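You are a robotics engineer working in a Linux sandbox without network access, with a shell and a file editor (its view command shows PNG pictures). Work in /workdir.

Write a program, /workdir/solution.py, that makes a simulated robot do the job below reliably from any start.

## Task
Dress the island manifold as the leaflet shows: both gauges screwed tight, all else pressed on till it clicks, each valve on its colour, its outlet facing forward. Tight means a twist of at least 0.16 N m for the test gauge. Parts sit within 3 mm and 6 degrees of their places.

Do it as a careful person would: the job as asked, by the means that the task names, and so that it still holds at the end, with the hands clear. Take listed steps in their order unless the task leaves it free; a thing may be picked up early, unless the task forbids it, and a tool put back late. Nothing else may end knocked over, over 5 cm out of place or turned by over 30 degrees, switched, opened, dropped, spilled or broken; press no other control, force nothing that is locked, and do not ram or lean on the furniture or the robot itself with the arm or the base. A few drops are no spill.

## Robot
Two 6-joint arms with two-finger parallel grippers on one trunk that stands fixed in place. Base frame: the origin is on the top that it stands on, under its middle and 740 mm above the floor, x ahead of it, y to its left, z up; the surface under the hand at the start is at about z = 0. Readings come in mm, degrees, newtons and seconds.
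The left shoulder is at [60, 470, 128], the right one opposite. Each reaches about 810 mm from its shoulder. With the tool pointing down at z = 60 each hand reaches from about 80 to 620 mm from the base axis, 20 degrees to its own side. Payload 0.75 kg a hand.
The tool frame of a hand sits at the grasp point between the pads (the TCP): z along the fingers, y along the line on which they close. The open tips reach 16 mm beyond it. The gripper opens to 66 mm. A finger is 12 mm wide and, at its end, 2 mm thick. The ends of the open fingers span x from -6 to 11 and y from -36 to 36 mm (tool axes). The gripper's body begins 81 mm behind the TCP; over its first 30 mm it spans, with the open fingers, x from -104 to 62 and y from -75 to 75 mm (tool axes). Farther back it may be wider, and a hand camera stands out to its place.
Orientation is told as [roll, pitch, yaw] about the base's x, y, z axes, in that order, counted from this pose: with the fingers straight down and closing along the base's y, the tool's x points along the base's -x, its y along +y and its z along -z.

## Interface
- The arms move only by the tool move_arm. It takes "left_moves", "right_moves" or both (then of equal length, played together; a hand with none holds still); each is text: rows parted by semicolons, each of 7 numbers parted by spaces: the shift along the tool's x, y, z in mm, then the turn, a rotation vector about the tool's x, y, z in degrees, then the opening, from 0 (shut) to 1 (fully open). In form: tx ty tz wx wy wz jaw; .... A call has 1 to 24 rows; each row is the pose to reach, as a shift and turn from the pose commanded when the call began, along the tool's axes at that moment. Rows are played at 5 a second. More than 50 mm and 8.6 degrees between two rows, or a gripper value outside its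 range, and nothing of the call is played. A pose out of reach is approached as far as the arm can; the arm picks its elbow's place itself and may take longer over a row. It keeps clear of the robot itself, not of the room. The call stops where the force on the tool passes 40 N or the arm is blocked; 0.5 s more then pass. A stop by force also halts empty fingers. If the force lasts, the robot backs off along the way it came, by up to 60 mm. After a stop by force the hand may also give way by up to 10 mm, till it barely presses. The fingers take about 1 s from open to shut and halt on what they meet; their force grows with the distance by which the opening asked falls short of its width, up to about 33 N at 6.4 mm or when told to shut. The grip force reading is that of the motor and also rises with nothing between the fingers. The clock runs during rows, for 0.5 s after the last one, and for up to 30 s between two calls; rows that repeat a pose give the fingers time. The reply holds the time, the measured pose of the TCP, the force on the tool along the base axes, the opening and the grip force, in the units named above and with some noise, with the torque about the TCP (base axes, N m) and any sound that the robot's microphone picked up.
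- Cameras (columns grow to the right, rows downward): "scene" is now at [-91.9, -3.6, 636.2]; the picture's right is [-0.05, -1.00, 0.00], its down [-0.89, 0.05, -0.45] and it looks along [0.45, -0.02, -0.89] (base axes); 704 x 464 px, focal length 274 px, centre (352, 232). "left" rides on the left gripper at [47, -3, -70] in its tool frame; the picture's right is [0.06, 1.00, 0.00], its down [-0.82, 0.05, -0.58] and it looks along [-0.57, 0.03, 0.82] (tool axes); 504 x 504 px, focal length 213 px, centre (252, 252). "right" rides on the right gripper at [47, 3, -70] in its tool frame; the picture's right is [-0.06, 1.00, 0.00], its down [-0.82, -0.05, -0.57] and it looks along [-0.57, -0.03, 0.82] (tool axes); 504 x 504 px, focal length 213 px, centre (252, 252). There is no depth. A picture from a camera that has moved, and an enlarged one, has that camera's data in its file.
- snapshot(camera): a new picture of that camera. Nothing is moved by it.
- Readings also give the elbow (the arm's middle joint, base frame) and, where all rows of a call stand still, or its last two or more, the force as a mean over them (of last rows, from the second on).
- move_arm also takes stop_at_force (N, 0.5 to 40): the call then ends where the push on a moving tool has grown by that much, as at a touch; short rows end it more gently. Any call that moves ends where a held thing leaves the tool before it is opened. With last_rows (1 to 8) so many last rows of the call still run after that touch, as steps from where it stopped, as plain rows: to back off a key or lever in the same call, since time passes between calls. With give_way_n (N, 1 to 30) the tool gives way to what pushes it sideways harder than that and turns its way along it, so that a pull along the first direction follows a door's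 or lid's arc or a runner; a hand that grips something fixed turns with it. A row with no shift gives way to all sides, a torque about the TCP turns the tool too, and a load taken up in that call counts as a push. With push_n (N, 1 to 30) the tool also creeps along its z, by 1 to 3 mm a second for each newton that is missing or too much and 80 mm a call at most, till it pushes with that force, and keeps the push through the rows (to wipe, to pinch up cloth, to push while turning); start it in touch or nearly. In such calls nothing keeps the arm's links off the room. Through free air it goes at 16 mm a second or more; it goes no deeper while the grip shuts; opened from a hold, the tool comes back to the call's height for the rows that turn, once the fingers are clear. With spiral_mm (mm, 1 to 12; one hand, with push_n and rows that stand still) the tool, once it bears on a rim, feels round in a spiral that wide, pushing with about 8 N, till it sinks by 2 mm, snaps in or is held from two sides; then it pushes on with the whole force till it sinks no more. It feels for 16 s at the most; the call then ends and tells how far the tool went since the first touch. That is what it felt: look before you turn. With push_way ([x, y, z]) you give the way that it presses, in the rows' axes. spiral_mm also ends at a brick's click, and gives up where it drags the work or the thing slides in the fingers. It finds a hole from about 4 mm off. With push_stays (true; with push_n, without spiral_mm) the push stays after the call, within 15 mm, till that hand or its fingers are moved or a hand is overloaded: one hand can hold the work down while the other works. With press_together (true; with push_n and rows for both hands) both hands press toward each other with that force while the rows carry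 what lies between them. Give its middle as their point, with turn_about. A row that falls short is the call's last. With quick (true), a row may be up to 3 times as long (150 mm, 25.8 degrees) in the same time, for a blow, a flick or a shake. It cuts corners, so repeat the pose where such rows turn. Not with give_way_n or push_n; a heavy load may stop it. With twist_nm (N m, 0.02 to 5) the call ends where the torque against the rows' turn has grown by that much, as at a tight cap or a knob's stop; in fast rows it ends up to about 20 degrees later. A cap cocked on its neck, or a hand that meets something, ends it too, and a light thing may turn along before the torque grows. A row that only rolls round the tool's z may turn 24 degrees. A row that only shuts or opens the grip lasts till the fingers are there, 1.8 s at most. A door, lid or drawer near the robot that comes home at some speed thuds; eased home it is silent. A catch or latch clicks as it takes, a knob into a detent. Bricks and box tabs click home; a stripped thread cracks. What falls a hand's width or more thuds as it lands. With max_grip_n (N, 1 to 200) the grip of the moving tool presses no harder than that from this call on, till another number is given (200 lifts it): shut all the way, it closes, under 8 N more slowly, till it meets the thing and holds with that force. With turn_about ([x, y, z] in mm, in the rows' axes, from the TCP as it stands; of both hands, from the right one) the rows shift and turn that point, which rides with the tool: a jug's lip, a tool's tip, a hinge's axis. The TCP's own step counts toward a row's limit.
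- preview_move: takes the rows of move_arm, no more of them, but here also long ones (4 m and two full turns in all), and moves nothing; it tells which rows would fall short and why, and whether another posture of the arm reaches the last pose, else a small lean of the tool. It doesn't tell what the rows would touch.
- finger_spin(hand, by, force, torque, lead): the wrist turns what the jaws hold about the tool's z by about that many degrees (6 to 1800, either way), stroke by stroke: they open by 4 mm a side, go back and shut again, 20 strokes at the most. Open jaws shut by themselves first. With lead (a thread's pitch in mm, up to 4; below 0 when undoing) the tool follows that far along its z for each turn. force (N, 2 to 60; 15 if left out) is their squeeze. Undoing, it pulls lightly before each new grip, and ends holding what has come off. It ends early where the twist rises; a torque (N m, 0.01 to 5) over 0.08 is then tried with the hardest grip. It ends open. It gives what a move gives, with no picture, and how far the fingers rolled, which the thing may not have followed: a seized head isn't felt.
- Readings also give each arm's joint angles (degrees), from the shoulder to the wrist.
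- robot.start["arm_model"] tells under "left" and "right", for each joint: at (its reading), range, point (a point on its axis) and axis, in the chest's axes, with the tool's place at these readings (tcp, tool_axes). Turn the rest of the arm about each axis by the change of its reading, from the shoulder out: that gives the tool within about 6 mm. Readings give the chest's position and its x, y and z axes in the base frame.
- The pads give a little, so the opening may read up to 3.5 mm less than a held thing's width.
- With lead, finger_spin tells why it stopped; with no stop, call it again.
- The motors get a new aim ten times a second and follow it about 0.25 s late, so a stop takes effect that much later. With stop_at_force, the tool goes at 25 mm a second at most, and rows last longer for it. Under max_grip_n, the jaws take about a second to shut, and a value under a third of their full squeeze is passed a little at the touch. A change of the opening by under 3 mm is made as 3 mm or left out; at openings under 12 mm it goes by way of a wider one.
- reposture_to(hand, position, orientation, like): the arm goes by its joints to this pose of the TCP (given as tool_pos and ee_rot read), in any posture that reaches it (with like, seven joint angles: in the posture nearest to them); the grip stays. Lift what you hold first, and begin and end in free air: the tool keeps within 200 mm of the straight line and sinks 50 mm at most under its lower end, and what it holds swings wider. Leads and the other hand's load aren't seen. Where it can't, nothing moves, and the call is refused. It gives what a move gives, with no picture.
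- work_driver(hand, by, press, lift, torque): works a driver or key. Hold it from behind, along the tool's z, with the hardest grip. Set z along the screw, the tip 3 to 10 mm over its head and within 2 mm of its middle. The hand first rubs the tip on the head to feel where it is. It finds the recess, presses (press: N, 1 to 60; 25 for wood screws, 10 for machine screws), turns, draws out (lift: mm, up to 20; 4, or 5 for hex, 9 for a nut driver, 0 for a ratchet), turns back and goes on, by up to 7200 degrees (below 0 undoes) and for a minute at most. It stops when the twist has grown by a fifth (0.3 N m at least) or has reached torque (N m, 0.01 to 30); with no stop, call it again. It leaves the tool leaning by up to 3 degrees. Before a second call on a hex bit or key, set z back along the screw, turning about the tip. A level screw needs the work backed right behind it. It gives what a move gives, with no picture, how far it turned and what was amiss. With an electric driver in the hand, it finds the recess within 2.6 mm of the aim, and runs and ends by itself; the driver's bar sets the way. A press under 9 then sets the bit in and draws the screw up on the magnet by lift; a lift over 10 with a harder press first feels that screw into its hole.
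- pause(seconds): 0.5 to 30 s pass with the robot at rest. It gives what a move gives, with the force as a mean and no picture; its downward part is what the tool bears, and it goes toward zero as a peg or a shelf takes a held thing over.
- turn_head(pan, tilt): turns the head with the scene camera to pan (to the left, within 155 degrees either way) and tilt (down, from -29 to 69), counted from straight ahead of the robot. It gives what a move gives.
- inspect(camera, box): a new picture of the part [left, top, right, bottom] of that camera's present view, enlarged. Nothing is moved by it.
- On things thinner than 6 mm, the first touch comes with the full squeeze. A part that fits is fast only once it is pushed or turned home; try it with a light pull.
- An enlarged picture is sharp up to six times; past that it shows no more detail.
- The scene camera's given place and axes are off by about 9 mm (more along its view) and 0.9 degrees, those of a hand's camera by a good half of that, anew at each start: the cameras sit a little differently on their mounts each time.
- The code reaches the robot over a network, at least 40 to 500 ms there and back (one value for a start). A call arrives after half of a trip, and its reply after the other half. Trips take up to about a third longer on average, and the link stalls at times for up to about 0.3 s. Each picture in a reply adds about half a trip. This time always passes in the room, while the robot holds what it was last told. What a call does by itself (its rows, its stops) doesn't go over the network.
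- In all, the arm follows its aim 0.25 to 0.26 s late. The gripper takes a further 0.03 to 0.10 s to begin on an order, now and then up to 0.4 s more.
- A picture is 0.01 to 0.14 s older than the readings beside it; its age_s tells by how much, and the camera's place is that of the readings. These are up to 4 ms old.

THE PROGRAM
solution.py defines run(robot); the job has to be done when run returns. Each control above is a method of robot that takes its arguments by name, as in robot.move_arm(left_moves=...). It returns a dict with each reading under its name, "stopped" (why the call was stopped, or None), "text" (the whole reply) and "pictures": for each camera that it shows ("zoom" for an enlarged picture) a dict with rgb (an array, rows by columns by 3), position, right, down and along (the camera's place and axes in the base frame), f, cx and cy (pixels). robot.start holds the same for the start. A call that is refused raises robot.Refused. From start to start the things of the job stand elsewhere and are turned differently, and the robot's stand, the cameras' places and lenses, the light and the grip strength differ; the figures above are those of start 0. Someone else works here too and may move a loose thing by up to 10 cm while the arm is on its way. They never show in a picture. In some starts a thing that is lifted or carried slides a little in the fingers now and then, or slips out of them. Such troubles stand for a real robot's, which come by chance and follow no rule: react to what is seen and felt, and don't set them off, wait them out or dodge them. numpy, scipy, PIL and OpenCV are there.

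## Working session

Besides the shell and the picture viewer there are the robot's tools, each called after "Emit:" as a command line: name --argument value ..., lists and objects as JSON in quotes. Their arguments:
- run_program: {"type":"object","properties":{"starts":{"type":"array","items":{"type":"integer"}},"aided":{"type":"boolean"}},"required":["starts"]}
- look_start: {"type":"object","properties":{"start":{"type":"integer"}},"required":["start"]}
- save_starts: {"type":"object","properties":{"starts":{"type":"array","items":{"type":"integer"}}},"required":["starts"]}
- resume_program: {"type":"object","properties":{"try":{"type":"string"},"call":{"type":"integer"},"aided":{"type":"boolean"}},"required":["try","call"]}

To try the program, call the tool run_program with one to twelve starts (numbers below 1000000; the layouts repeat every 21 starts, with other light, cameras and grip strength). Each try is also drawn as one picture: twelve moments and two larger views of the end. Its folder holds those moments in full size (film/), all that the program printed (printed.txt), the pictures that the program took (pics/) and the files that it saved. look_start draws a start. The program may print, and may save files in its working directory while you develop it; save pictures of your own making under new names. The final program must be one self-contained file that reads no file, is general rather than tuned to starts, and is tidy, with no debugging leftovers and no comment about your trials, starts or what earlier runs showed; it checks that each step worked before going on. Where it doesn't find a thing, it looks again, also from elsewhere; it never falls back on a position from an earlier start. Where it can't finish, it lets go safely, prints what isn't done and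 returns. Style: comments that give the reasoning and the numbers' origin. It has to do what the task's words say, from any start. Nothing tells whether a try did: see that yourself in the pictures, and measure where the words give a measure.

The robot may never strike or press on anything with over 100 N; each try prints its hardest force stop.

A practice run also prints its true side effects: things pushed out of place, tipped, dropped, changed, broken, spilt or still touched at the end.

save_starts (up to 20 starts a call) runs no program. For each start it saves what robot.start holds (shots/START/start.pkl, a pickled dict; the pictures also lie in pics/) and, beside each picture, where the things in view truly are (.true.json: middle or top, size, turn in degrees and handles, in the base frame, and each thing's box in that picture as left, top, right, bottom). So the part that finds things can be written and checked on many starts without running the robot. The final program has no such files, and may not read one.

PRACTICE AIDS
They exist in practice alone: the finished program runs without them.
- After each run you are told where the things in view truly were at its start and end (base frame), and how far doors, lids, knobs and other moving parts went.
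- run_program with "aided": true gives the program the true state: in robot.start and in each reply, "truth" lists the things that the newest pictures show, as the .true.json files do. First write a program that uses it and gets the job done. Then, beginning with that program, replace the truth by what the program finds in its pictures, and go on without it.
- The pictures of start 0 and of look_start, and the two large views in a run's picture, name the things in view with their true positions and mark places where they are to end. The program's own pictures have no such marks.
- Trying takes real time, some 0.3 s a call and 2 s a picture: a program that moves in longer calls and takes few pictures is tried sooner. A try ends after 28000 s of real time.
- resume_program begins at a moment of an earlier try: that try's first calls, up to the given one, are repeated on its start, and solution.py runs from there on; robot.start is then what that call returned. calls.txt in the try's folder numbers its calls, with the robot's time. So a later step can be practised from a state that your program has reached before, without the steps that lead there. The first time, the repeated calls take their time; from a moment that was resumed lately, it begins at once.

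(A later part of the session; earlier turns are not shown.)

```bash
cd /workdir; cat src/j_plan.py
```

```text
# --------------------------------------------------------------------------------------------------
# Planning: which hand takes a part, how, and by what way it gets to its seat. A part goes there
# directly, or from hand to hand, or it is first set down where it can be taken better.
# Choices are rated in one measure of cost; an easy pick or fit costs about 5, an impossible one inf.
# --------------------------------------------------------------------------------------------------

TAKE_PLAY, LEAVE_PLAY = 7, 4        # how far from a part each finger is opened to take it and to let it go
# In a tight place one finger goes down closer to the part, or even wedges it aside: that finger's play, and the cost of it.
TIGHT_PLAYS = ((3, 8), (-1.5, 30))
LIFT = 45                           # how far a part is lifted straight up; that gets a pipe out of its block
EXTRA_STEP = 30                     # the cost of a handover, or of setting a part down and taking it again
STUCK = 300                         # costs above this stand for places from which no way to the seat is known yet

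# hold: the tool's pose in the part's frame; width: the part's between the pads; gap: the opening on the way in.
Pick = collections.namedtuple("Pick", "cost arm hold width gap", defaults=(np.inf, None, None, None, None))


def cheapest(*choices):
    return min(choices, key=lambda choice: choice[0])


def stand_off(kind, holds):
    """How far back along its z the tool has to be for its tips to be well clear of the part."""
    x, _, z = np.moveaxis(carry(inv(holds), kind.balls[:, :3]), -1, 0)
    return 36 - np.min(np.where(np.abs(x) < 28, z, 0), -1)


class Grasps:
    """The ways to hold a kind of part: the fingers close across its axis, at any tilt and any spin round it."""

    def __init__(self, kind):
        self.spins = np.arange(0, 360, 7.5)
        rank, self.tilt, self.spin = grid(range(len(kind.holds)), range(-165, 181, 15), self.spins).T
        height = np.take(kind.holds, rank.astype(int))
        pad = shift(z=7) if kind is GAUGE else PAD                  # a gauge has to be on the axis that the wrist rolls about
        self.holds = shift(z=height) @ rot_z(self.spin) @ rot_y(180 + self.tilt) @ inv(pad)
        self.width = np.array([2 * kind.radius_between(h - 6, h + 6) for h in height])
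        self.back, free = stand_off(kind, self.holds), np.ones(len(height), bool)
        for back, play in ((0, 2), (0, TAKE_PLAY), (12, LEAVE_PLAY), (24, LEAVE_PLAY)):
            balls = carry_balls(self.holds[free] @ shift(z=-back), gripper_balls(self.width[free] + 2 * play))
            free[free] = clearance(balls, kind.solids, 2.0) > 1.5
        self.cost = np.where(free, 2 * rank, np.inf)
        self.fits = free & (rank < kind.fits) & (np.abs(self.tilt) <= (0 if kind is GAUGE else 45)) & (self.spin % 15 == 0)

    def beside(self, hold, width):
        """The cost of each fitting grasp while the other hand has the part."""
        cost, near = np.full(len(self.holds), np.inf), np.flatnonzero(self.fits)
        for back, gap in ((0, width), (0, width + 2 * TAKE_PLAY), (20, width)):
            balls = carry_balls(self.holds[near] @ shift(z=-back), gripper_balls(self.width[near] + 2 * TAKE_PLAY))
            room = clearance(balls, gripper_solids(hold, gap), 15.0)
            cost[near] = np.where(room > 5, np.maximum(60 / np.maximum(room, 5), np.nan_to_num(cost[near], posinf=0)), np.inf)
            near = near[room > 5]
        return cost

    @functools.cache
    def beside_grasp(self, index):
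        return self.beside(self.holds[index], self.width[index])

    def distinct(self, cost, count):
        """The cheapest grasps, one for each height and tilt."""
        table = cost.reshape(-1, len(self.spins))
        rows = [row for row in np.argsort(table.min(1))[:count] if np.isfinite(table[row].min())]
        return [row * len(self.spins) + table[row].argmin() for row in rows]


grasps_of = functools.cache(Grasps)


def tips_height(tools, gap):
    return tools[:, 2, 3] + 3 * tools[:, 2, 0] + 16 * tools[:, 2, 2] - 4 * np.abs(tools[:, 2, 0]) - (gap / 2 + 2) * np.abs(tools[:, 2, 1])


def rate(world, arm, tools, gap, back, solids, strict=True, wanted=True):
    """The cost of working at each tool pose. A part goes in and out straight up and down, the empty hand along its z by back.

    Plans are strict, so that a grip that comes out a little askew still serves."""
    cost, tilt = np.full(len(tools), np.inf), angle_between(tools[:, :3, 2], -Z)
    gap = np.minimum(np.broadcast_to(gap, len(tools)), FULL_GAP)
    index = np.flatnonzero(wanted & (tilt < (50 if strict else 62)) & (tips_height(tools, gap) > (1 if strict else -1)))
    behind = tools[index] @ shift(z=-np.broadcast_to(back, len(tools))[index])
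    joints = arm.joints_at(np.array([tools[index], behind, shift(z=LIFT) @ tools[index]]))
    reach, room = joint_room(joints).min(0) + (-2 if strict else 3), np.full(len(index), np.inf)
    for way_point in joints[:2]:
        good = (reach > 0) & (room > 0)
        clear = world.room(arm, way_point[good], solids[1:], gap[index[good]])          # the first solid is the bench
        room[good] = np.minimum(room[good], clear + (-1 if strict else 1))
    good = (reach > 0) & (room > 0)
    cost[index[good]] = 60 / (room[good] + 1) + 60 / (reach[good] + 4) + (tilt[index[good]] / 15) ** 2
    return cost


def seat_pose(world, seat):
    return world.manifold @ seat.pose


def off_board(world, place):
    """How far a place is from the manifold's board, seen from above."""
    return norm(np.maximum(np.abs(carry(inv(world.manifold), place)[:2]) - (89, 200), 0))


class Planner:
    """Plans for one part and its seat; the seats before that one count as filled."""

    def __init__(self, world, part, seat):
        self.world, self.part, self.seat, self.grasps = world, part, seat, grasps_of(part.kind)
        filled = [other.seat for other in world.parts]
        self.to_come = [solid.moved(seat_pose(world, other)) for other in SEATS[:SEATS.index(seat)] if other not in filled
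                        for solid in other.kind.solids]
        self.solids = world.solids(part)

    def fit_cost(self):
        """For each arm, the cost of fitting the part with each grasp."""
        grasps, costs = self.grasps, {}
        for arm in self.world.arms:
            cost = grasps.cost + rate(self.world, arm, seat_pose(self.world, self.seat) @ grasps.holds, grasps.width + 2 * LEAVE_PLAY,
                                      grasps.back, self.solids + self.to_come, wanted=grasps.fits)
            if not self.part.kind.outlet:                           # a round part may go on at any spin
                cost = cost.reshape(-1, len(grasps.spins)).min(1).repeat(len(grasps.spins))
            costs[arm] = cost
        return costs

    def picks(self, arm, pose, solids):
        """For each grasp, the best way to come by it at that pose: a Pick of arrays."""
        grasps, best = self.grasps, None
        floor = BOARD_TOP * (off_board(self.world, (pose @ self.part.kind.middle)[:3, 3]) == 0)
        wanted = np.isfinite(grasps.cost) & (grasps.spin % (15 if abs(pose[2, 2]) > 0.97 else 7.5) == 0)
        for play, extra, side in [(TAKE_PLAY, 0, 0), *((*tight, side) for tight in TIGHT_PLAYS for side in (-1, 1))]:
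            if best and best.cost.min() < extra + 8:
                break
            holds, gap = grasps.holds @ shift(y=side * (TAKE_PLAY - play) / 2), grasps.width + TAKE_PLAY + play
            # A hand that leans stays back, so that its lower tip clears the bench; the part is then held nearer the tips.
            back = np.clip(1.1 * (floor + 2.2 - tips_height(pose @ holds, gap)), 0, 5.5)
            holds = holds @ shift(z=-back)
            cost = grasps.cost + extra + 1.5 * back + rate(self.world, arm, pose @ holds, gap, grasps.back, solids, wanted=wanted)
            for failed in (tool for hand, tool in self.part.failed if hand is arm):
                miss = to_step(inv(failed) @ pose @ holds)
                cost += 40 * ((norm(miss[:, :3], axis=1) < 25) & (norm(miss[:, 3:], axis=1) < 25))
            best = best or Pick(cost, [arm] * len(cost), holds, grasps.width, gap)
            better = cost < best.cost
            best.cost[better], best.hold[better], best.gap[better] = cost[better], holds[better], gap[better]
        return best

    def best_pick(self, pose, solids):
        """The pick of the best way from pose to the seat without setting the part down, with the whole way's cost."""
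        best = Pick()
        for arm in self.world.arms:
            picks, taker_cost = self.picks(arm, pose, solids), self.fit_cost[self.world.other(arm)]
            total = picks.cost + self.fit_cost[arm]
            for index in self.grasps.distinct(picks.cost, 12):
                if picks.cost[index] + EXTRA_STEP + taker_cost.min() < min(best.cost, total.min()):
                    handed = picks.cost[index] + EXTRA_STEP + np.min(taker_cost + self.grasps.beside_grasp(index))
                    total[index] = min(total[index], handed)
            best = cheapest(best, Pick(total.min(), *(field[total.argmin()] for field in picks[1:])))
        return best

    def prospect(self, pose):
        """The cost from a place on; where no way is known, a part is better off upright and between the arms."""
        return min(self.best_pick(pose, self.solids + self.to_come).cost, STUCK + angle_between(pose[:3, 2], Z) + abs(pose[1, 3]) / 4)

    def spots(self):
        """Free places on the bench, the roomy and near ones first."""
        places = grid(range(90, 500, 25), range(-400, 401, 25), [20])
        room = clearance(np.c_[places, 0 * places[:, 0]][:, None], self.solids[1:], 90.0)
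        order = np.argsort(0.1 * norm(places - self.part.place, axis=1) - room)
        spots = []
        for place in places[order[room[order] > self.part.kind.radius + 22]]:
            if all(norm(place - other) > 45 for other in spots):
                spots.append(place)
        return spots

    def best_put(self, picks, strict=True):
        """Which of the picks, and which resting pose to set the part down in, lead on best: cost, pick and pose."""
        kind, best = self.part.kind, (np.inf, Pick(), None)
        rests = [rest for rest in kind.rests if not in_block(kind, rest) and rest[2, 2] > self.part.pose[2, 2] - 0.5]
        for count, spot in enumerate(self.spots() if picks else []):
            for rest in rests:
                spins = rot_z([0] if kind.outlet or abs(rest[2, 2]) > 0.97 else range(0, 360, 10))
                poses = shift(*spot[:2]) @ rot_z(range(0, 360, 15))[:, None] @ shift(*-(rest @ kind.middle)[:2, 3]) @ rest @ spins
                poses = poses.reshape(-1, 4, 4)
                puts = [pick.cost + rate(self.world, pick.arm, poses @ pick.hold, pick.width + 2 * LEAVE_PLAY,
                                         stand_off(kind, pick.hold), self.solids, strict) for pick in picks]
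                choice, turn = np.unravel_index(np.argmin(puts), np.shape(puts))
                cost = puts[choice][turn] + EXTRA_STEP + 0.5 * count
                if cost + 10 < best[0]:
                    best = cheapest(best, (cost + self.prospect(rested(kind, poses[turn])), picks[choice], poses[turn]))
            if best[0] < min(pick.cost for pick in picks) + 60 + 6 * count:      # the longer the search, the less choosy
                break
        return best

    def pick_to_move(self):
        choices = []
        for arm in self.world.arms:
            picks = self.picks(arm, self.part.pose, self.solids)
            choices += [Pick(*(field[index] for field in picks)) for index in self.grasps.distinct(picks.cost, 8)]
        cost, pick, _ = self.best_put(choices)
        return pick._replace(cost=cost)

    def pick(self):
        best = self.best_pick(self.part.pose, self.solids)
        return best if best.cost < 90 else cheapest(best, self.pick_to_move())

    def ease(self, solids):
        return min(self.picks(arm, self.part.pose, solids).cost.min() for arm in self.world.arms)

    def walled_in(self):
        """Whether the parts that are fitted before it would make the part much harder to take."""
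        lasting = self.world.solids(*self.world.loose)
        return off_board(self.world, self.part.place) < 120 and self.ease(lasting + self.to_come) > self.ease(lasting) + 15

    def blocker(self):
        """The loose part that is most in the way of taking this one, if any is."""
        near = [other for other in self.world.loose if other is not self.part and norm(other.place - self.part.place) < 130]
        if near and self.ease(self.world.solids(self.part, *near)) + 40 < self.ease(self.solids):
            return min(near, key=lambda other: (self.ease(self.world.solids(self.part, other)), norm(other.place - self.part.place)))
        return None

    def fit(self):
        """Cost and spin with which the holding hand can fit the part."""
        part = self.part
        spins = rot_z([0] if part.kind.outlet else range(0, 360, 15))
        tools = seat_pose(self.world, self.seat) @ spins @ inv(part.grip)
        cost = rate(self.world, part.hand, tools, part.width + 2 * LEAVE_PLAY, stand_off(part.kind, inv(part.grip)), self.solids, False)
        if part.kind is GAUGE and (angle_between(part.grip[:3, 2], -Z) > 4 or norm(carry(part.grip, (0, 0, 36))[:2]) > 4):
            cost += np.inf
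        return cost.min(), spins[cost.argmin()]

    def handover(self):
        """The other hand's pick, and the part's pose in the air for it."""
        world, part, grasps = self.world, self.part, self.grasps
        giver, taker = part.hand, world.other(part.hand)
        cost = self.fit_cost[taker] + grasps.beside(inv(part.grip), part.width)
        # In front of the manifold, and rather low, where a part that slips doesn't fall far.
        x, y, z, heading, slope, spin = grid((150, 230), (-70, 0, 70), (130, 200, 270), range(0, 360, 30), (0, 30, 60, 90), range(0, 360, 30)).T
        poses = shift(x, y, z) @ rot_z(heading) @ rot_y(slope) @ rot_z(spin) @ inv(part.kind.middle)
        way = shift(z=[0, -60])
        gives = giver.joints_at((poses @ inv(part.grip))[:, None] @ way)
        reached = joint_room(gives).min(1) > 5
        poses, gives, effort = poses[reached], gives[reached], 150 / joint_room(gives[reached]).min(1) + z[reached] / 40
        found = []
        for index in (index for index in np.argsort(cost)[:10] if np.isfinite(cost[index])):
            takes = taker.joints_at((poses @ grasps.holds[index])[:, None] @ way)
            reach = joint_room(takes).min(1)
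            found += [(cost[index] + effort[i] + 150 / reach[i], index, i, takes[i]) for i in np.flatnonzero(reach > 5)]
        for _, index, i, takes in sorted(found, key=lambda choice: choice[0]):
            if all(world.room(arm, joints, self.solids, FULL_GAP).min() > TRAVEL_ROOM + 4 for arm, joints in ((giver, gives[i]), (taker, takes))):
                width = grasps.width[index]
                return Pick(cost[index] + EXTRA_STEP, taker, grasps.holds[index], width, width + 2 * TAKE_PLAY), poses[i]
        return Pick(), None
```

```bash
cd /workdir; cat src/k_handle.py src/l_fit.py
```

```text
# --------------------------------------------------------------------------------------------------
# Handling a part: taking it, handing it over and setting it down.
# --------------------------------------------------------------------------------------------------


def locate(world, part, view):
    """Update a loose part's pose from a close view; a part that isn't there is looked for anew."""
    view.uncover()
    view.cover(world.things(part) + view.screens)
    speaks, shows, pose = support(part.kind, part.pose, view, 6, 2)
    fit = fit_resting(part.kind, pose, [view], world.things(part), (4, 2, 1.2))
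    trace("locate", kind=part.kind.name, ev=speaks / max(shows, 1), shows=shows, share=fit.share, count=fit.count, pose=fit.pose, before=part.pose)
    if speaks > 0.3 * shows and fit.share > 0.3 and fit.count > 30:
        part.pose = fit.pose
        return True
    world.parts.remove(part)
    world.lost_near = part.place
    return False


def fit_held(world, part, tool, views, sigma=(3, 1, 4, 3, 7, 4)):
    """The pose of a part in the fingers of tool. It may have slid between the pads, or swung about their line."""
    def fit_from(pose):
        return fit_edges([(part.kind.shape, SAME)], pose, views, world.things(part), tool @ PAD, sigma, (4, 2, 1.2, 1))

    expected = tool @ part.grip
    fit = fit_from(expected)
    if fit.share < 0.6:
        x, z, swing, spin = grid(span(9, 3), span(12, 4), span(30, 7.5), span(24 * bool(part.kind.outlet), 12)).T
        slips = tool @ PAD @ shift(x, 0, z) @ rot_y(swing) @ inv(tool @ PAD) @ expected @ rot_z(spin)
        votes = -0.002 * (np.abs(x) + np.abs(z) + np.abs(swing) / 3 + np.abs(spin) / 3)
        for view in views:
            view.uncover()
            view.cover(view.screens)
            points, materials, _ = skin(part.kind.shape, carry(inv(expected), view.eye), 24)
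            votes = votes + evidence(view, carry(slips, points), materials)[0].mean(1)
        fit = max(fit, fit_from(slips[votes.argmax()]), key=lambda found: found.count)
    trace("held", kind=part.kind.name, share=fit.share, count=fit.count, grip=inv(tool) @ fit.pose, before=part.grip, doubt=fit.doubt, tool=tool)
    return fit


def check_hold(world, part):
    """The pads give by up to 3.5 mm, and a hexagon may turn from its corners to its flats."""
    if part.hand.gap < part.width - 8:
        world.parts.remove(part)
        world.lost_near = part.hand.tool[:3, 3] * (1, 1, 0)
        raise Trouble(f"the {part.kind.name} is not in the fingers")


def measure_grip(world, part, views):
    """views[0] is the holding hand's."""
    check_hold(world, part)
    fit = fit_held(world, part, views[0].tool, views)
    if fit.share > 0.3:
        part.grip = inv(views[0].tool) @ fit.pose
    return fit


def shut_on(part, pick, pose):
    """Shut the fingers on a part that is at pose. They centre it between them."""
    arm = pick.arm
    arm.set_jaw(0, max_grip_n=200)
    if not pick.width - 8 < arm.gap < pick.width + 3:
        arm.set_jaw(pick.gap)
        return False
    grip = inv(arm.tool) @ pose
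    part.hand, part.width = arm, pick.width
    part.grip = shift(y=-carry(grip, Z * (pick.hold @ PAD)[2, 3])[1]) @ grip
    return True


def withdraw(arm, distance):
    """Back along the tool's z, as far as the arm reaches that way."""
    path = arm.line(arm.tool @ shift(z=-distance))
    path = path[np.minimum.accumulate(joint_room(path)) > -5]
    if len(path) and not arm.follow(path, 15):
        raise Trouble(f"the {arm.name} arm was stopped: {arm.stopped}")


def let_go(part, pose):
    """Open the fingers and leave the part at pose."""
    arm, back = part.hand, stand_off(part.kind, inv(part.grip))
    arm.set_jaw(part.width + 2 * LEAVE_PLAY + 1)
    part.hand, part.pose = None, pose
    withdraw(arm, back)


def reach_for(world, part, pick):
    """Put the open fingers round a loose part. False if it isn't where the pick was planned for."""
    arm, back, planned = pick.arm, stand_off(part.kind, pick.hold), part.pose
    arm.jaw = min(pick.gap / FULL_GAP, 1)
    world.travel(arm, arm.joints_at(planned @ pick.hold @ shift(z=-back)))
    if not locate(world, part, world.look(arm)):
        return False
    tool = part.pose @ pick.hold
    miss = to_step(inv(planned @ pick.hold) @ tool)
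    if norm(miss[:3]) > 4 or norm(miss[3:]) > 6:
        return False
    arm.settle(tool @ shift(z=14 - back), tool[:3, 2], 1)
    arrived = arm.advance(tool, 10) and (inv(tool) @ arm.tool)[2, 3] > -3.5
    trace("reached", miss=to_step(inv(tool) @ arm.tool), force=arm.force)
    # Someone may have moved it in the meantime, so look once more.
    if arrived and locate(world, part, world.look(arm)):
        miss = to_step(inv(part.pose @ pick.hold) @ arm.tool)
        if abs(miss[0]) < 4 and abs(miss[1]) < 8:
            return True
    part.failed.append((arm, tool))
    withdraw(arm, back)
    return False


def take(world, part, pick):
    if not reach_for(world, part, pick):
        return
    arm = pick.arm
    if not shut_on(part, pick, part.pose):
        part.failed.append((arm, arm.tool))
        withdraw(arm, stand_off(part.kind, pick.hold))
        raise Trouble(f"the fingers missed the {part.kind.name}")
    arm.slide(shift(z=LIFT) @ arm.tool)
    measure_grip(world, part, [world.look(arm)])


def hand_over(world, part, pick, pose):
    giver, taker, back = part.hand, pick.arm, stand_off(part.kind, pick.hold)
    world.travel(giver, giver.joints_at(pose @ inv(part.grip)))
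    measure_grip(world, part, [world.look(giver)])
    taker.jaw = pick.gap / FULL_GAP
    world.travel(taker, taker.joints_at(giver.tool @ part.grip @ pick.hold @ shift(z=-back - 10)))
    # The two arms disagree by a few mm, so the taker goes by its own sight of the part.
    seen = giver.tool @ part.grip
    for distance in (back - 12, 0):
        fit = fit_edges([(part.kind.shape, SAME)], seen, [world.look(taker)], [], seen @ part.kind.middle, (3, 3, 3, 2, 2, 3), (6, 3, 1.5, 1))
        trace("over", kind=part.kind.name, share=fit.share, count=fit.count, miss=to_step(inv(seen) @ fit.pose), doubt=fit.doubt)
        if fit.share < 0.3:
            raise Trouble(f"the {taker.name} hand doesn't see the {part.kind.name} in the other")
        seen, tool = fit.pose, fit.pose @ pick.hold
        if distance or norm((taker.tool - tool @ shift(z=12 - back))[:3, 3]) > 1:
            taker.settle(tool @ shift(z=12 - back), tool[:3, 2], 0.8)
    width, way_out = part.width, stand_off(part.kind, inv(part.grip))
    if not (taker.advance(tool, 10) and shut_on(part, pick, seen)):
        withdraw(taker, back)
        raise Trouble(f"the {taker.name} hand missed the {part.kind.name}")
    giver.set_jaw(width + 2 * TAKE_PLAY)
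    withdraw(giver, way_out + 10)
    world.park(giver)
    measure_grip(world, part, [world.look(taker)])


def set_down(world, part, pose):
    arm = part.hand
    world.travel(arm, arm.joints_at(shift(z=30) @ pose @ inv(part.grip)))
    measure_grip(world, part, [world.look(arm)])
    tool = pose @ inv(part.grip)
    arm.settle(shift(z=12) @ tool, -Z, 1.5)
    arm.advance(shift(z=-1) @ tool, 5)                      # a little too far, so that it surely rests when the fingers open
    let_go(part, rested(part.kind, arm.tool @ part.grip))
# --------------------------------------------------------------------------------------------------
# Fitting a part: lining it up, entering it, and pressing or screwing it home.
# --------------------------------------------------------------------------------------------------

ENTRY = 5                       # mm; so far in, a part is guided by its seat but doesn't drag yet
FULL_PUSH = 34                  # N; with the joints' friction on top, that stays under the robot's stop at 40
PITCH, THREAD = 2, 6            # a gauge's thread takes hold 6 mm above home
TIGHT = 0.3                     # N m: the job asks for 0.16, and the wrist's friction may hide 0.1
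SCREW_GRIP = 18                 # N; the pads then slip at about 0.5 N m, which spares the thread
STROKE = 150                    # the wrist rolls this far to either side of its middle


def sight_seat(world, arm, seat, manifold):
    """Views of a seat from the hand and from the head, and the manifold's pose in this arm's own reckoning.

    A mouth finds its stub from 1.5 mm off at most. The arm isn't that true, but the pictures are, from part to manifold."""
    hand = world.look(arm)
    near = fit_manifold(world, hand, manifold, (4, 2, 1.2, 1), (4, 4, 4, 0.7, 0.7, 0.7))
    head = world.look_scene(carry(seat_pose(world, seat), 10 * Z), (150, 100))
    far = fit_manifold(world, head, world.manifold, (3, 1.5, 1), (3, 3, 3, 0.15, 0.15, 0.15))
    trace("sight", near=(near.share, near.count), far=(far.share, far.count), pose=near.pose, far_pose=far.pose, doubt=near.doubt)
    if near.share < 0.35 or near.count < 60:
        raise Trouble("the manifold is not where it was")
    if far.share < 0.35 or far.count < 60:
        return [hand], near.pose
    head.pose = near.pose @ inv(far.pose) @ head.pose
    return [hand, head], near.pose


def mouth_miss(part, tool, target):
    """Where the held part's mouth is from the target, along the target's axes, and how it is turned from it."""
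    return to_step(inv(target) @ tool @ part.grip)


def enter(world, part, seat, spin):
    """Bring the held part's mouth onto its seat, ENTRY deep. Returns its home pose in the arm's reckoning."""
    arm, manifold = part.hand, world.manifold
    world.travel(arm, arm.joints_at(shift(z=seat.depth + 22) @ seat_pose(world, seat) @ spin @ inv(part.grip)))
    # Should the pictures mislead, the later tries feel round the seat.
    for aside in ((0, 0), (0, 0), (1.2, 0), (-1.2, 0), (0, 1.2), (0, -1.2)):
        for count in range(5):
            views, manifold = sight_seat(world, arm, seat, manifold)
            if measure_grip(world, part, views).share < 0.3:
                raise Trouble(f"the {part.kind.name} can't be made out in the fingers")
            home = manifold @ seat.pose @ shift(*aside) @ spin
            miss = mouth_miss(part, views[0].tool, shift(z=seat.depth + 5) @ home)
            trace("hover", miss=miss, count=count)
            if count and norm(miss[:2]) < 0.35 + 0.1 * count and abs(miss[2]) < 2.5 and norm(miss[3:]) < 1.5 + 0.5 * count:
                break
            arm.settle(shift(z=seat.depth + 5) @ home @ inv(part.grip), -Z, 0.35, part.grip)
        # Straight down from where it is: aiming at the remaining miss would only unsettle the joints.
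        arm.advance(shift(z=-5 - ENTRY - miss[2]) @ arm.tool, 3)
        views, manifold = sight_seat(world, arm, seat, manifold)
        measure_grip(world, part, views)
        home = manifold @ seat.pose @ spin
        miss = mouth_miss(part, views[0].tool, shift(z=seat.depth) @ home)
        trace("entered", miss=miss, force=arm.force)
        if miss[2] < -ENTRY / 2 and norm(miss[:2]) < 2:
            return home
        arm.slide(shift(z=12) @ arm.tool, 5)
    raise Trouble(f"the {part.kind.name} doesn't go onto its seat")


def press(arm, tool, slack):
    """Push toward the tool pose, harder and harder till it clicks. Gives up once the tool is slack past that pose."""
    clicked = False
    for push in np.arange(FULL_PUSH % 4 + 4, FULL_PUSH + 1, 4):
        height = (arm.tool - tool)[2, 3]
        if height < -slack:
            break
        went = arm.advance(shift(z=max(height - 4, 0)) @ tool, 3, push)
        clicked = "snap" in arm.heard
        trace("press", push=push, miss=(arm.tool - tool)[:3, 3], force=arm.force, heard=arm.heard, stopped=arm.stopped)
        if clicked or not went:
            break
    arm.follow(arm.joints_at(shift(z=(arm.tool - tool)[2, 3]) @ tool), 10, 0 * arm.way)        # take the push off
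    return clicked


def screw(part):
    """Screw the held gauge down stroke by stroke, till it is tight."""
    arm, turned = part.hand, 0
    while turned < 1.6 * 360 * THREAD / PITCH:
        arm.set_jaw(0, max_grip_n=SCREW_GRIP)
        if arm.gap < part.width - 8:
            return False
        while (left := STROKE - arm.joints[5]) > 10:
            # A stop takes effect late, so the last half turn goes slowly.
            fast = 360 * THREAD / PITCH - 150 - turned
            angle, step = (min(left, fast), 24) if fast > 10 else (min(left, 140), 6)
            before = arm.joints[5]
            went = arm.roll(angle, step, PITCH * angle / 360, twist_nm=TIGHT)
            turned += arm.joints[5] - before
            trace("stroke", turned=turned, torque=arm.torque, force=arm.force, tool=arm.tool, stopped=arm.stopped, gap=arm.gap, heard=arm.heard)
            if not went:
                # Make sure of the twist: lean on it once more, and read it at rest.
                arm.roll(4, 1)
                trace("stroke", turned=turned, torque=arm.torque, force=arm.force, tool=arm.tool, stopped=arm.stopped, gap=arm.gap, heard=arm.heard)
                if arm.torque[2] > TIGHT:
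                    return True
        arm.set_jaw(part.width + 2 * LEAVE_PLAY + 2)
        arm.roll(-STROKE - arm.joints[5], 24)
    return False


def check_seated(world, part, arm, manifold):
    """Measure how a part that was let go sits on its seat."""
    seat = part.seat
    views, manifold = sight_seat(world, arm, seat, manifold)
    home = manifold @ seat.pose
    start = manifold @ inv(world.manifold) @ part.pose
    others = placed([(shape, inv(world.manifold) @ pose) for shape, pose in world.things(part)], manifold)
    fit = fit_edges([(part.kind.shape, SAME)], start, views, others, home, (1, 1, 4, 2, 2, 8), (4, 2, 1.2, 1))
    miss = to_step(inv(home) @ fit.pose)
    trace("seated", kind=part.kind.name, share=fit.share, count=fit.count, miss=miss, doubt=fit.doubt)
    if fit.share < 0.3:
        world.parts.remove(part)
        world.lost_near = part.place * (1, 1, 0)
        raise Trouble(f"the {part.kind.name} didn't stay on its seat")
    part.pose = seat_pose(world, seat) @ shift(z=max(miss[2], 0)) @ rot_z(miss[5] * bool(part.kind.outlet))
    part.home = part.home and miss[2] < 3


def fit_part(world, part, seat, spin):
    arm = part.hand
    home = enter(world, part, seat, spin)
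    if part.kind is GAUGE:
        arm.advance(shift(z=THREAD - 1.5) @ home @ inv(part.grip), 3)
        part.home = screw(part)
    else:
        part.home = press(arm, home @ inv(part.grip), 4)
    part.seat = seat
    let_go(part, seat_pose(world, seat))
    check_seated(world, part, arm, home @ inv(seat.pose @ spin))


def finish(world, part):
    """Deal with a part that is on its seat but not home: grip a gauge anew, press anything else with the fingertips."""
    kind = part.kind
    tilt, spin = grid([0] if kind is GAUGE else span(30, 10), range(0, 360, 15)).T
    if kind is GAUGE:
        gap, holds = FULL_GAP, shift(z=kind.holds[0]) @ rot_z(spin) @ rot_y(180) @ shift(z=-7)
    else:
        gap = 15 if kind in (RED_PIPE, BLUE_PIPE) else 0                # on a pipe, the tips stand on its wall
        holds = kind.middle @ kind.middle @ rot_z(spin) @ rot_y(180 + tilt) @ shift(-3, 0, -16)
    costs = [rate(world, arm, seat_pose(world, part.seat) @ holds, gap, 40, world.solids(part), False) for arm in world.arms]
    choice, index = np.unravel_index(np.argmin(costs), np.shape(costs))
    arm, hold = world.arms[choice], holds[index]
    arm.jaw = gap / FULL_GAP
    world.travel(arm, arm.joints_at(part.pose @ hold @ shift(z=-40)))
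    _, manifold = sight_seat(world, arm, part.seat, world.manifold)
    tool = manifold @ inv(world.manifold) @ part.pose @ hold
    if kind is GAUGE:
        arm.settle(shift(z=28) @ tool, -Z, 0.7)
        arm.advance(tool, 10)
        part.hand, part.grip, part.width = arm, inv(hold), 2 * kind.radius
        part.home = screw(part)
        let_go(part, seat_pose(world, part.seat))
    else:
        arm.settle(shift(z=6) @ tool, -Z, 0.7)
        part.home = press(arm, manifold @ part.seat.pose @ hold, 8)
        arm.slide(shift(z=35) @ arm.tool)
    check_seated(world, part, arm, manifold)
```

```bash
cd /workdir; cat src/m_job.py dev/rec.py dev/build.py dev/eng2.py
```

```text
# --------------------------------------------------------------------------------------------------
# The job.
# --------------------------------------------------------------------------------------------------


def last_seat(kind):
    return [seat for seat in SEATS if seat.kind is kind][-1]


def filled(world, seat):
    part = world.on_seat(seat)
    return part is not None and part.home


def look_again(world):
    """Find the parts that have gone from their places: first from where the hands are, then all over the bench."""
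    for arm in world.arms:
        if missing(world) and not world.parked(arm):
            detect(world, [world.look(arm)])
    for unusual in (False, True):
        if missing(world):
            survey(world, near=[world.lost_near], unusual=unusual)


def put_aside(world, part, seat):
    _, _, pose = Planner(world, part, seat).best_put([Pick(0, part.hand, inv(part.grip), part.width)], strict=False)
    if pose is None:
        raise Trouble(f"there is no place to set the {part.kind.name} down")
    set_down(world, part, pose)


def bring_on(world, part, seat):
    """The held part's next stage: its seat, the other hand, or a place where it can be taken better."""
    planner = Planner(world, part, seat)
    cost, spin = planner.fit()
    pick, pose = planner.handover() if cost > 50 else (Pick(), None)
    if cost < min(pick.cost, 80):
        fit_part(world, part, seat, spin)
    elif pick.cost < 90:
        hand_over(world, part, pick, pose)
    else:
        put_aside(world, part, seat)


def fetch(world, planner, pick, depth=0):
    """Take a part, or first another that is in the way of that."""
    blocker = planner.blocker() if pick.cost > 130 and depth < 2 else None
    if blocker:
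        other = Planner(world, blocker, last_seat(blocker.kind))
        fetch(world, other, other.pick_to_move(), depth + 1)
    elif np.isfinite(pick.cost):
        take(world, planner.part, pick)
    else:
        raise Trouble(f"no hand can take the {planner.part.kind.name}")


def next_move(world, seat):
    held, seated = next((part for part in world.parts if part.hand), None), world.on_seat(seat)
    if held and held.kind is seat.kind and not seated:
        bring_on(world, held, seat)
    elif held:
        put_aside(world, held, last_seat(held.kind))
    elif seated:
        finish(world, seated)
    else:
        look_again(world)
        for part in world.loose:
            planner = Planner(world, part, last_seat(part.kind))
            if part.kind is not seat.kind and not part.cleared:
                if planner.walled_in() and np.isfinite((pick := planner.pick_to_move()).cost):
                    return fetch(world, planner, pick)
                part.cleared = True
        planners = [Planner(world, part, seat) for part in world.loose if part.kind is seat.kind]
        if not planners:
            raise Trouble(f"no {seat.kind.name} is in sight")
        pick, planner = min(((planner.pick(), planner) for planner in planners), key=lambda found: found[0].cost)
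        fetch(world, planner, pick)


def recover(world):
    """After a mishap: see what the hands still hold, and get them clear of things."""
    reply = world.robot.pause(seconds=1)
    for arm in world.arms:
        arm.note(reply)
        load = world.load(arm)
        if load and arm.gap < load.width - 8:
            world.parts.remove(load)
            world.lost_near = arm.tool[:3, 3] * (1, 1, 0)
        if world.room(arm, arm.joints[None], world.solids(), arm.gap)[0] < TRAVEL_ROOM:
            withdraw(arm, 30)


def fill(world, seat):
    troubles = 0
    for _ in range(30):
        if filled(world, seat) or troubles > 6:
            break
        try:
            if troubles and not world.calm:
                world.calm = True
                recover(world)
            next_move(world, seat)
        except (Trouble, world.robot.Refused) as trouble:
            print(f"{seat.name}: {trouble}")
            troubles, world.calm = troubles + 1, False


def run(robot):
    world = World(robot)
    for arm in world.arms:
        world.park(arm)
    for arm in world.arms:
        world.look(arm)
    survey(world, calibrate(world))
    dress(world)


def dress(world):
    for seat in SEATS:
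        if not seat.on or filled(world, seat.on):
            fill(world, seat)
    for arm in world.arms:
        world.park(arm)
    undone = [seat.name for seat in SEATS if not filled(world, seat)]
    print("Not done: " + ", ".join(undone) if undone else "The manifold is dressed.")


# ---- dev recorder
import pickle, time, traceback, sys, builtins
LOG=[]; TRACE=[]; SAID=[]
class Rec:
    def __init__(s,r): s.r=r; s.start=r.start; s.Refused=r.Refused; s.n=0; s.t=r.start['time']; s.np=0; s.w=None
    def __getattr__(s,name):
        def f(**k):
            r=getattr(s.r,name)(**k); s.n+=1; s.t=r.get('time',s.t)
            e={a:b for a,b in r.items() if a!='pictures'}
            e['pics']={c:{a:b for a,b in p.items() if a!='rgb'} for c,p in r.get('pictures',{}).items()}
            s.np+=len(e['pics']); fr=sys._getframe(1); st=[]
            while fr: st.append(fr.f_code.co_name); fr=fr.f_back
            e.update(n=s.n,name=name,args=k,tag='',stack=st[:st.index('run') if 'run' in st else 6][::-1]); LOG.append(e); return r
        return f
REC=None
def trace(tag,**k): TRACE.append(dict(tag=tag,n=REC.n,t=REC.t,cpu=time.process_time(),**k))
def print(*a): trace('say',text=' '.join(map(str,a))); SAID.append('%d %s'%(REC.n,' '.join(map(str,a))[:110]))
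def state(w):
    nm=lambda a:a.name if a else None
    return pickle.loads(pickle.dumps(dict(arms={a.name:{k:v for k,v in a.__dict__.items() if k!='robot'} for a in w.arms},
        world={k:v for k,v in w.__dict__.items() if k not in('robot','arms','parts','overview')},
        parts=[dict(p.__dict__,kind=p.kind.name,seat=SEATS.index(p.seat) if p.seat else None,hand=nm(p.hand),failed=[(a.name,t) for a,t in p.failed]) for p in w.parts])))
def restore(robot,st):
    w=World.__new__(World); w.robot=robot; w.arms=[]; w.parts=[]
    for n,d in st['arms'].items():
        a=Arm.__new__(Arm); a.__dict__.update(d); a.robot=robot; w.arms.append(a)
    w.__dict__.update(st['world']); A={a.name:a for a in w.arms}; K={k.name:k for k in KINDS}
    for d in st['parts']:
        p=Part(None,None); p.__dict__.update(d); p.kind=K[d['kind']]; p.seat=None if d['seat'] is None else SEATS[d['seat']]; p.hand=A.get(d['hand'])
        p.failed=[(A[a],t) for a,t in d.get('failed',[])]; w.parts.append(p)
    return w
_view=World.view
def _v(self,camera,picture,pose,screens):
    v=_view(self,camera,picture,pose,screens); v.n=REC.n; trace('view',camera=camera,pose=pose,state=state(self)); return v
World.view=_v
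_next=next_move
def next_move(world,seat): trace('move',seat=seat.name,state=state(world)); _next(world,seat)
def _wrap(name):
    f=globals()[name]
    def g(world,part,*a):
        trace('do',what=name,kind=part.kind.name,place=part.place,args=[dict(x._asdict(),arm=x.arm.name) if isinstance(x,Pick) else getattr(x,'name',x) for x in a]); return f(world,part,*a)
    globals()[name]=g
for _n in('take','hand_over','set_down','fit_part','finish'): _wrap(_n)
_run=run
RESUME=None
def run(robot):
    global REC
    REC=Rec(robot); t0=time.time()
    try:
        if RESUME:
            import base64,zlib
            w=restore(REC,pickle.loads(zlib.decompress(base64.b64decode(RESUME)))); w.look_scene(); dress(w)
        else: _run(REC)
    except Exception: print('CRASH'); SAID.append(traceback.format_exc()[-600:])
    finally:
        pickle.dump(LOG,open('log.pkl','wb')); pickle.dump(TRACE,open('trace.pkl','wb'))
        pickle.dump({k:(v if k!='pictures' else {c:{a:b for a,b in p.items() if a!='rgb'} for c,p in v.items()}) for k,v in robot.start.items()},open('start.pkl','wb'))
        builtins.print('\n'.join(SAID[-6:])); builtins.print('calls',REC.n,'pics',REC.np,'sim %.0f'%REC.t,'cpu %.0f'%time.process_time(),'real %.0f'%(time.time()-t0))
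import sys,glob,os
def source(): return '\n\n\n'.join(open(f).read().strip('\n') for f in sorted(glob.glob('/workdir/src/*.py')))+'\n'
if __name__=='__main__':
    s=source()
    for f in sys.argv[1:]: s+='\n\n'+open('/workdir/dev/'+f).read()
    compile(s,'solution.py','exec'); open('/workdir/solution.py','w').write(s); print(len(s.split('\n')),'lines')
import sys,time,pickle,glob,json,os
sys.path.insert(0,'/workdir/dev')
import build
exec(compile(build.source(),'/workdir/dev/_src.py','exec')); open('/workdir/dev/_src.py','w').write(build.source())
from tools import *
np.set_printoptions(suppress=True,precision=2,linewidth=170)
class Shot:
    def __init__(s,k): s.start=pickle.load(open(f'/workdir/shots/{k}/start.pkl','rb'))
    def snapshot(s,camera): return s.start
    def inspect(s,camera,box): return {'pictures':{'zoom':s.start['pictures']['scene']}}
def show(view,k=1):
    im=np.clip(view.colour*150,0,255).astype(np.uint8)
    return cv2.resize(im,None,fx=k,fy=k,interpolation=cv2.INTER_CUBIC)
def overlay(view,things,others=[],k=2,reach=3,im=None):
    im=show(view,k) if im is None else im
    P,n,m=expected_edges(things,view,others)
    if len(P):
        u=view.project(P); o=find_edges(view,u,n,m,reach)
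        for a,b in zip(u,o): cv2.circle(im,tuple(((a+.5)*k*16-8).astype(int).tolist()),14,(0,255,0) if abs(b)<1.3 else ((255,0,255) if np.isfinite(b) else (0,255,255)),-1,cv2.LINE_AA,4)
    return im
def wire(im,view,things,k=1,col=(0,255,255)):
    for s,p in things:
        P=carry(p,s.contour(carry(inv(p),view.eye))[0]); P=P[(P-view.eye)@view.pose[:3,2]>10]
        for a in view.project(P):
            if np.abs(a).max()<3000: cv2.circle(im,tuple(((a+.5)*k).astype(int).tolist()),1,col,-1)
    return im
KN={k.name:k for k in KINDS}
def kind_of(n):
    n=n.replace(' banded','').replace('test ','').replace('water hammer ','').replace(' supply','').replace('brass stop end','cap')
    return KN.get(n)
class Run:
    def __init__(s,d):
        s.d=d=d if '/' in d else glob.glob(f'/workdir/runs/{d}')[0]
        s.L=load(d); s.T=pickle.load(open(d+'/trace.pkl','rb')); s.start=pickle.load(open(d+'/start.pkl','rb'))
        s.views=[t for t in s.T if t['tag']=='view']; s.byn={t['n']:t for t in s.views}
    def world(s,st):
        w=World.__new__(World); w.robot=None; w.arms=[]
        for n,d in st['arms'].items():
            a=Arm.__new__(Arm); a.__dict__.update(d); w.arms.append(a)
        w.__dict__.update(st['world']); w.parts=[]
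        for d in st['parts']:
            p=Part(KN[d['kind']],d['pose']); p.grip=d['grip']; p.seat=None if d['seat'] is None else SEATS[d['seat']]
            p.hand=next((a for a in w.arms if a.name==d['hand']),None); w.parts.append(p)
        return w
    def pic(s,n):
        p=dict(list(s.L[n-1]['pics'].values())[0]); p['rgb']=np.array(Image.open(p['file']).convert('RGB')); return p
    def view(s,n,cal=None):
        t=s.byn[n]; w=s.world(t['state']); p=s.pic(n); cam=t['camera']
        if cal is not None:
            for a,b in zip(w.arms,cal.arms): a.offsets,a.mount=b.offsets,b.mount
            w.scene_fix,w.manifold,w.leaflet=cal.scene_fix,cal.manifold,cal.leaflet
        class R:
            def snapshot(self,camera): return {'pictures':{camera:p}}
        w.robot=R()
        v=w.look_scene() if cam=='scene' else w.look(w.arms[cam=='right']); v.w=w; v.n=n; v.cam=cam; v.rgb=p['rgb']; return v
    def truth(s):
        th={}
        for e in [s.start]+s.L:
            for t in e.get('truth') or []: th[(t['name'],tuple(t['centre']))]=t
        return list(th.values())
def truth_poses(t):
    k=kind_of(t['name']); x,y,z=t['centre']
    if 'valve' in k.name: return [shift(x,y)@rot_z(t['yaw'])@r@shift(-7.4,0,1) for r in k.rests[:2]]
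    if k is ARRESTER: return [shift(x,y)@rot_z(t['yaw'])@k.rests[0]]
    return [shift(x,y)@k.rests[0]]
```

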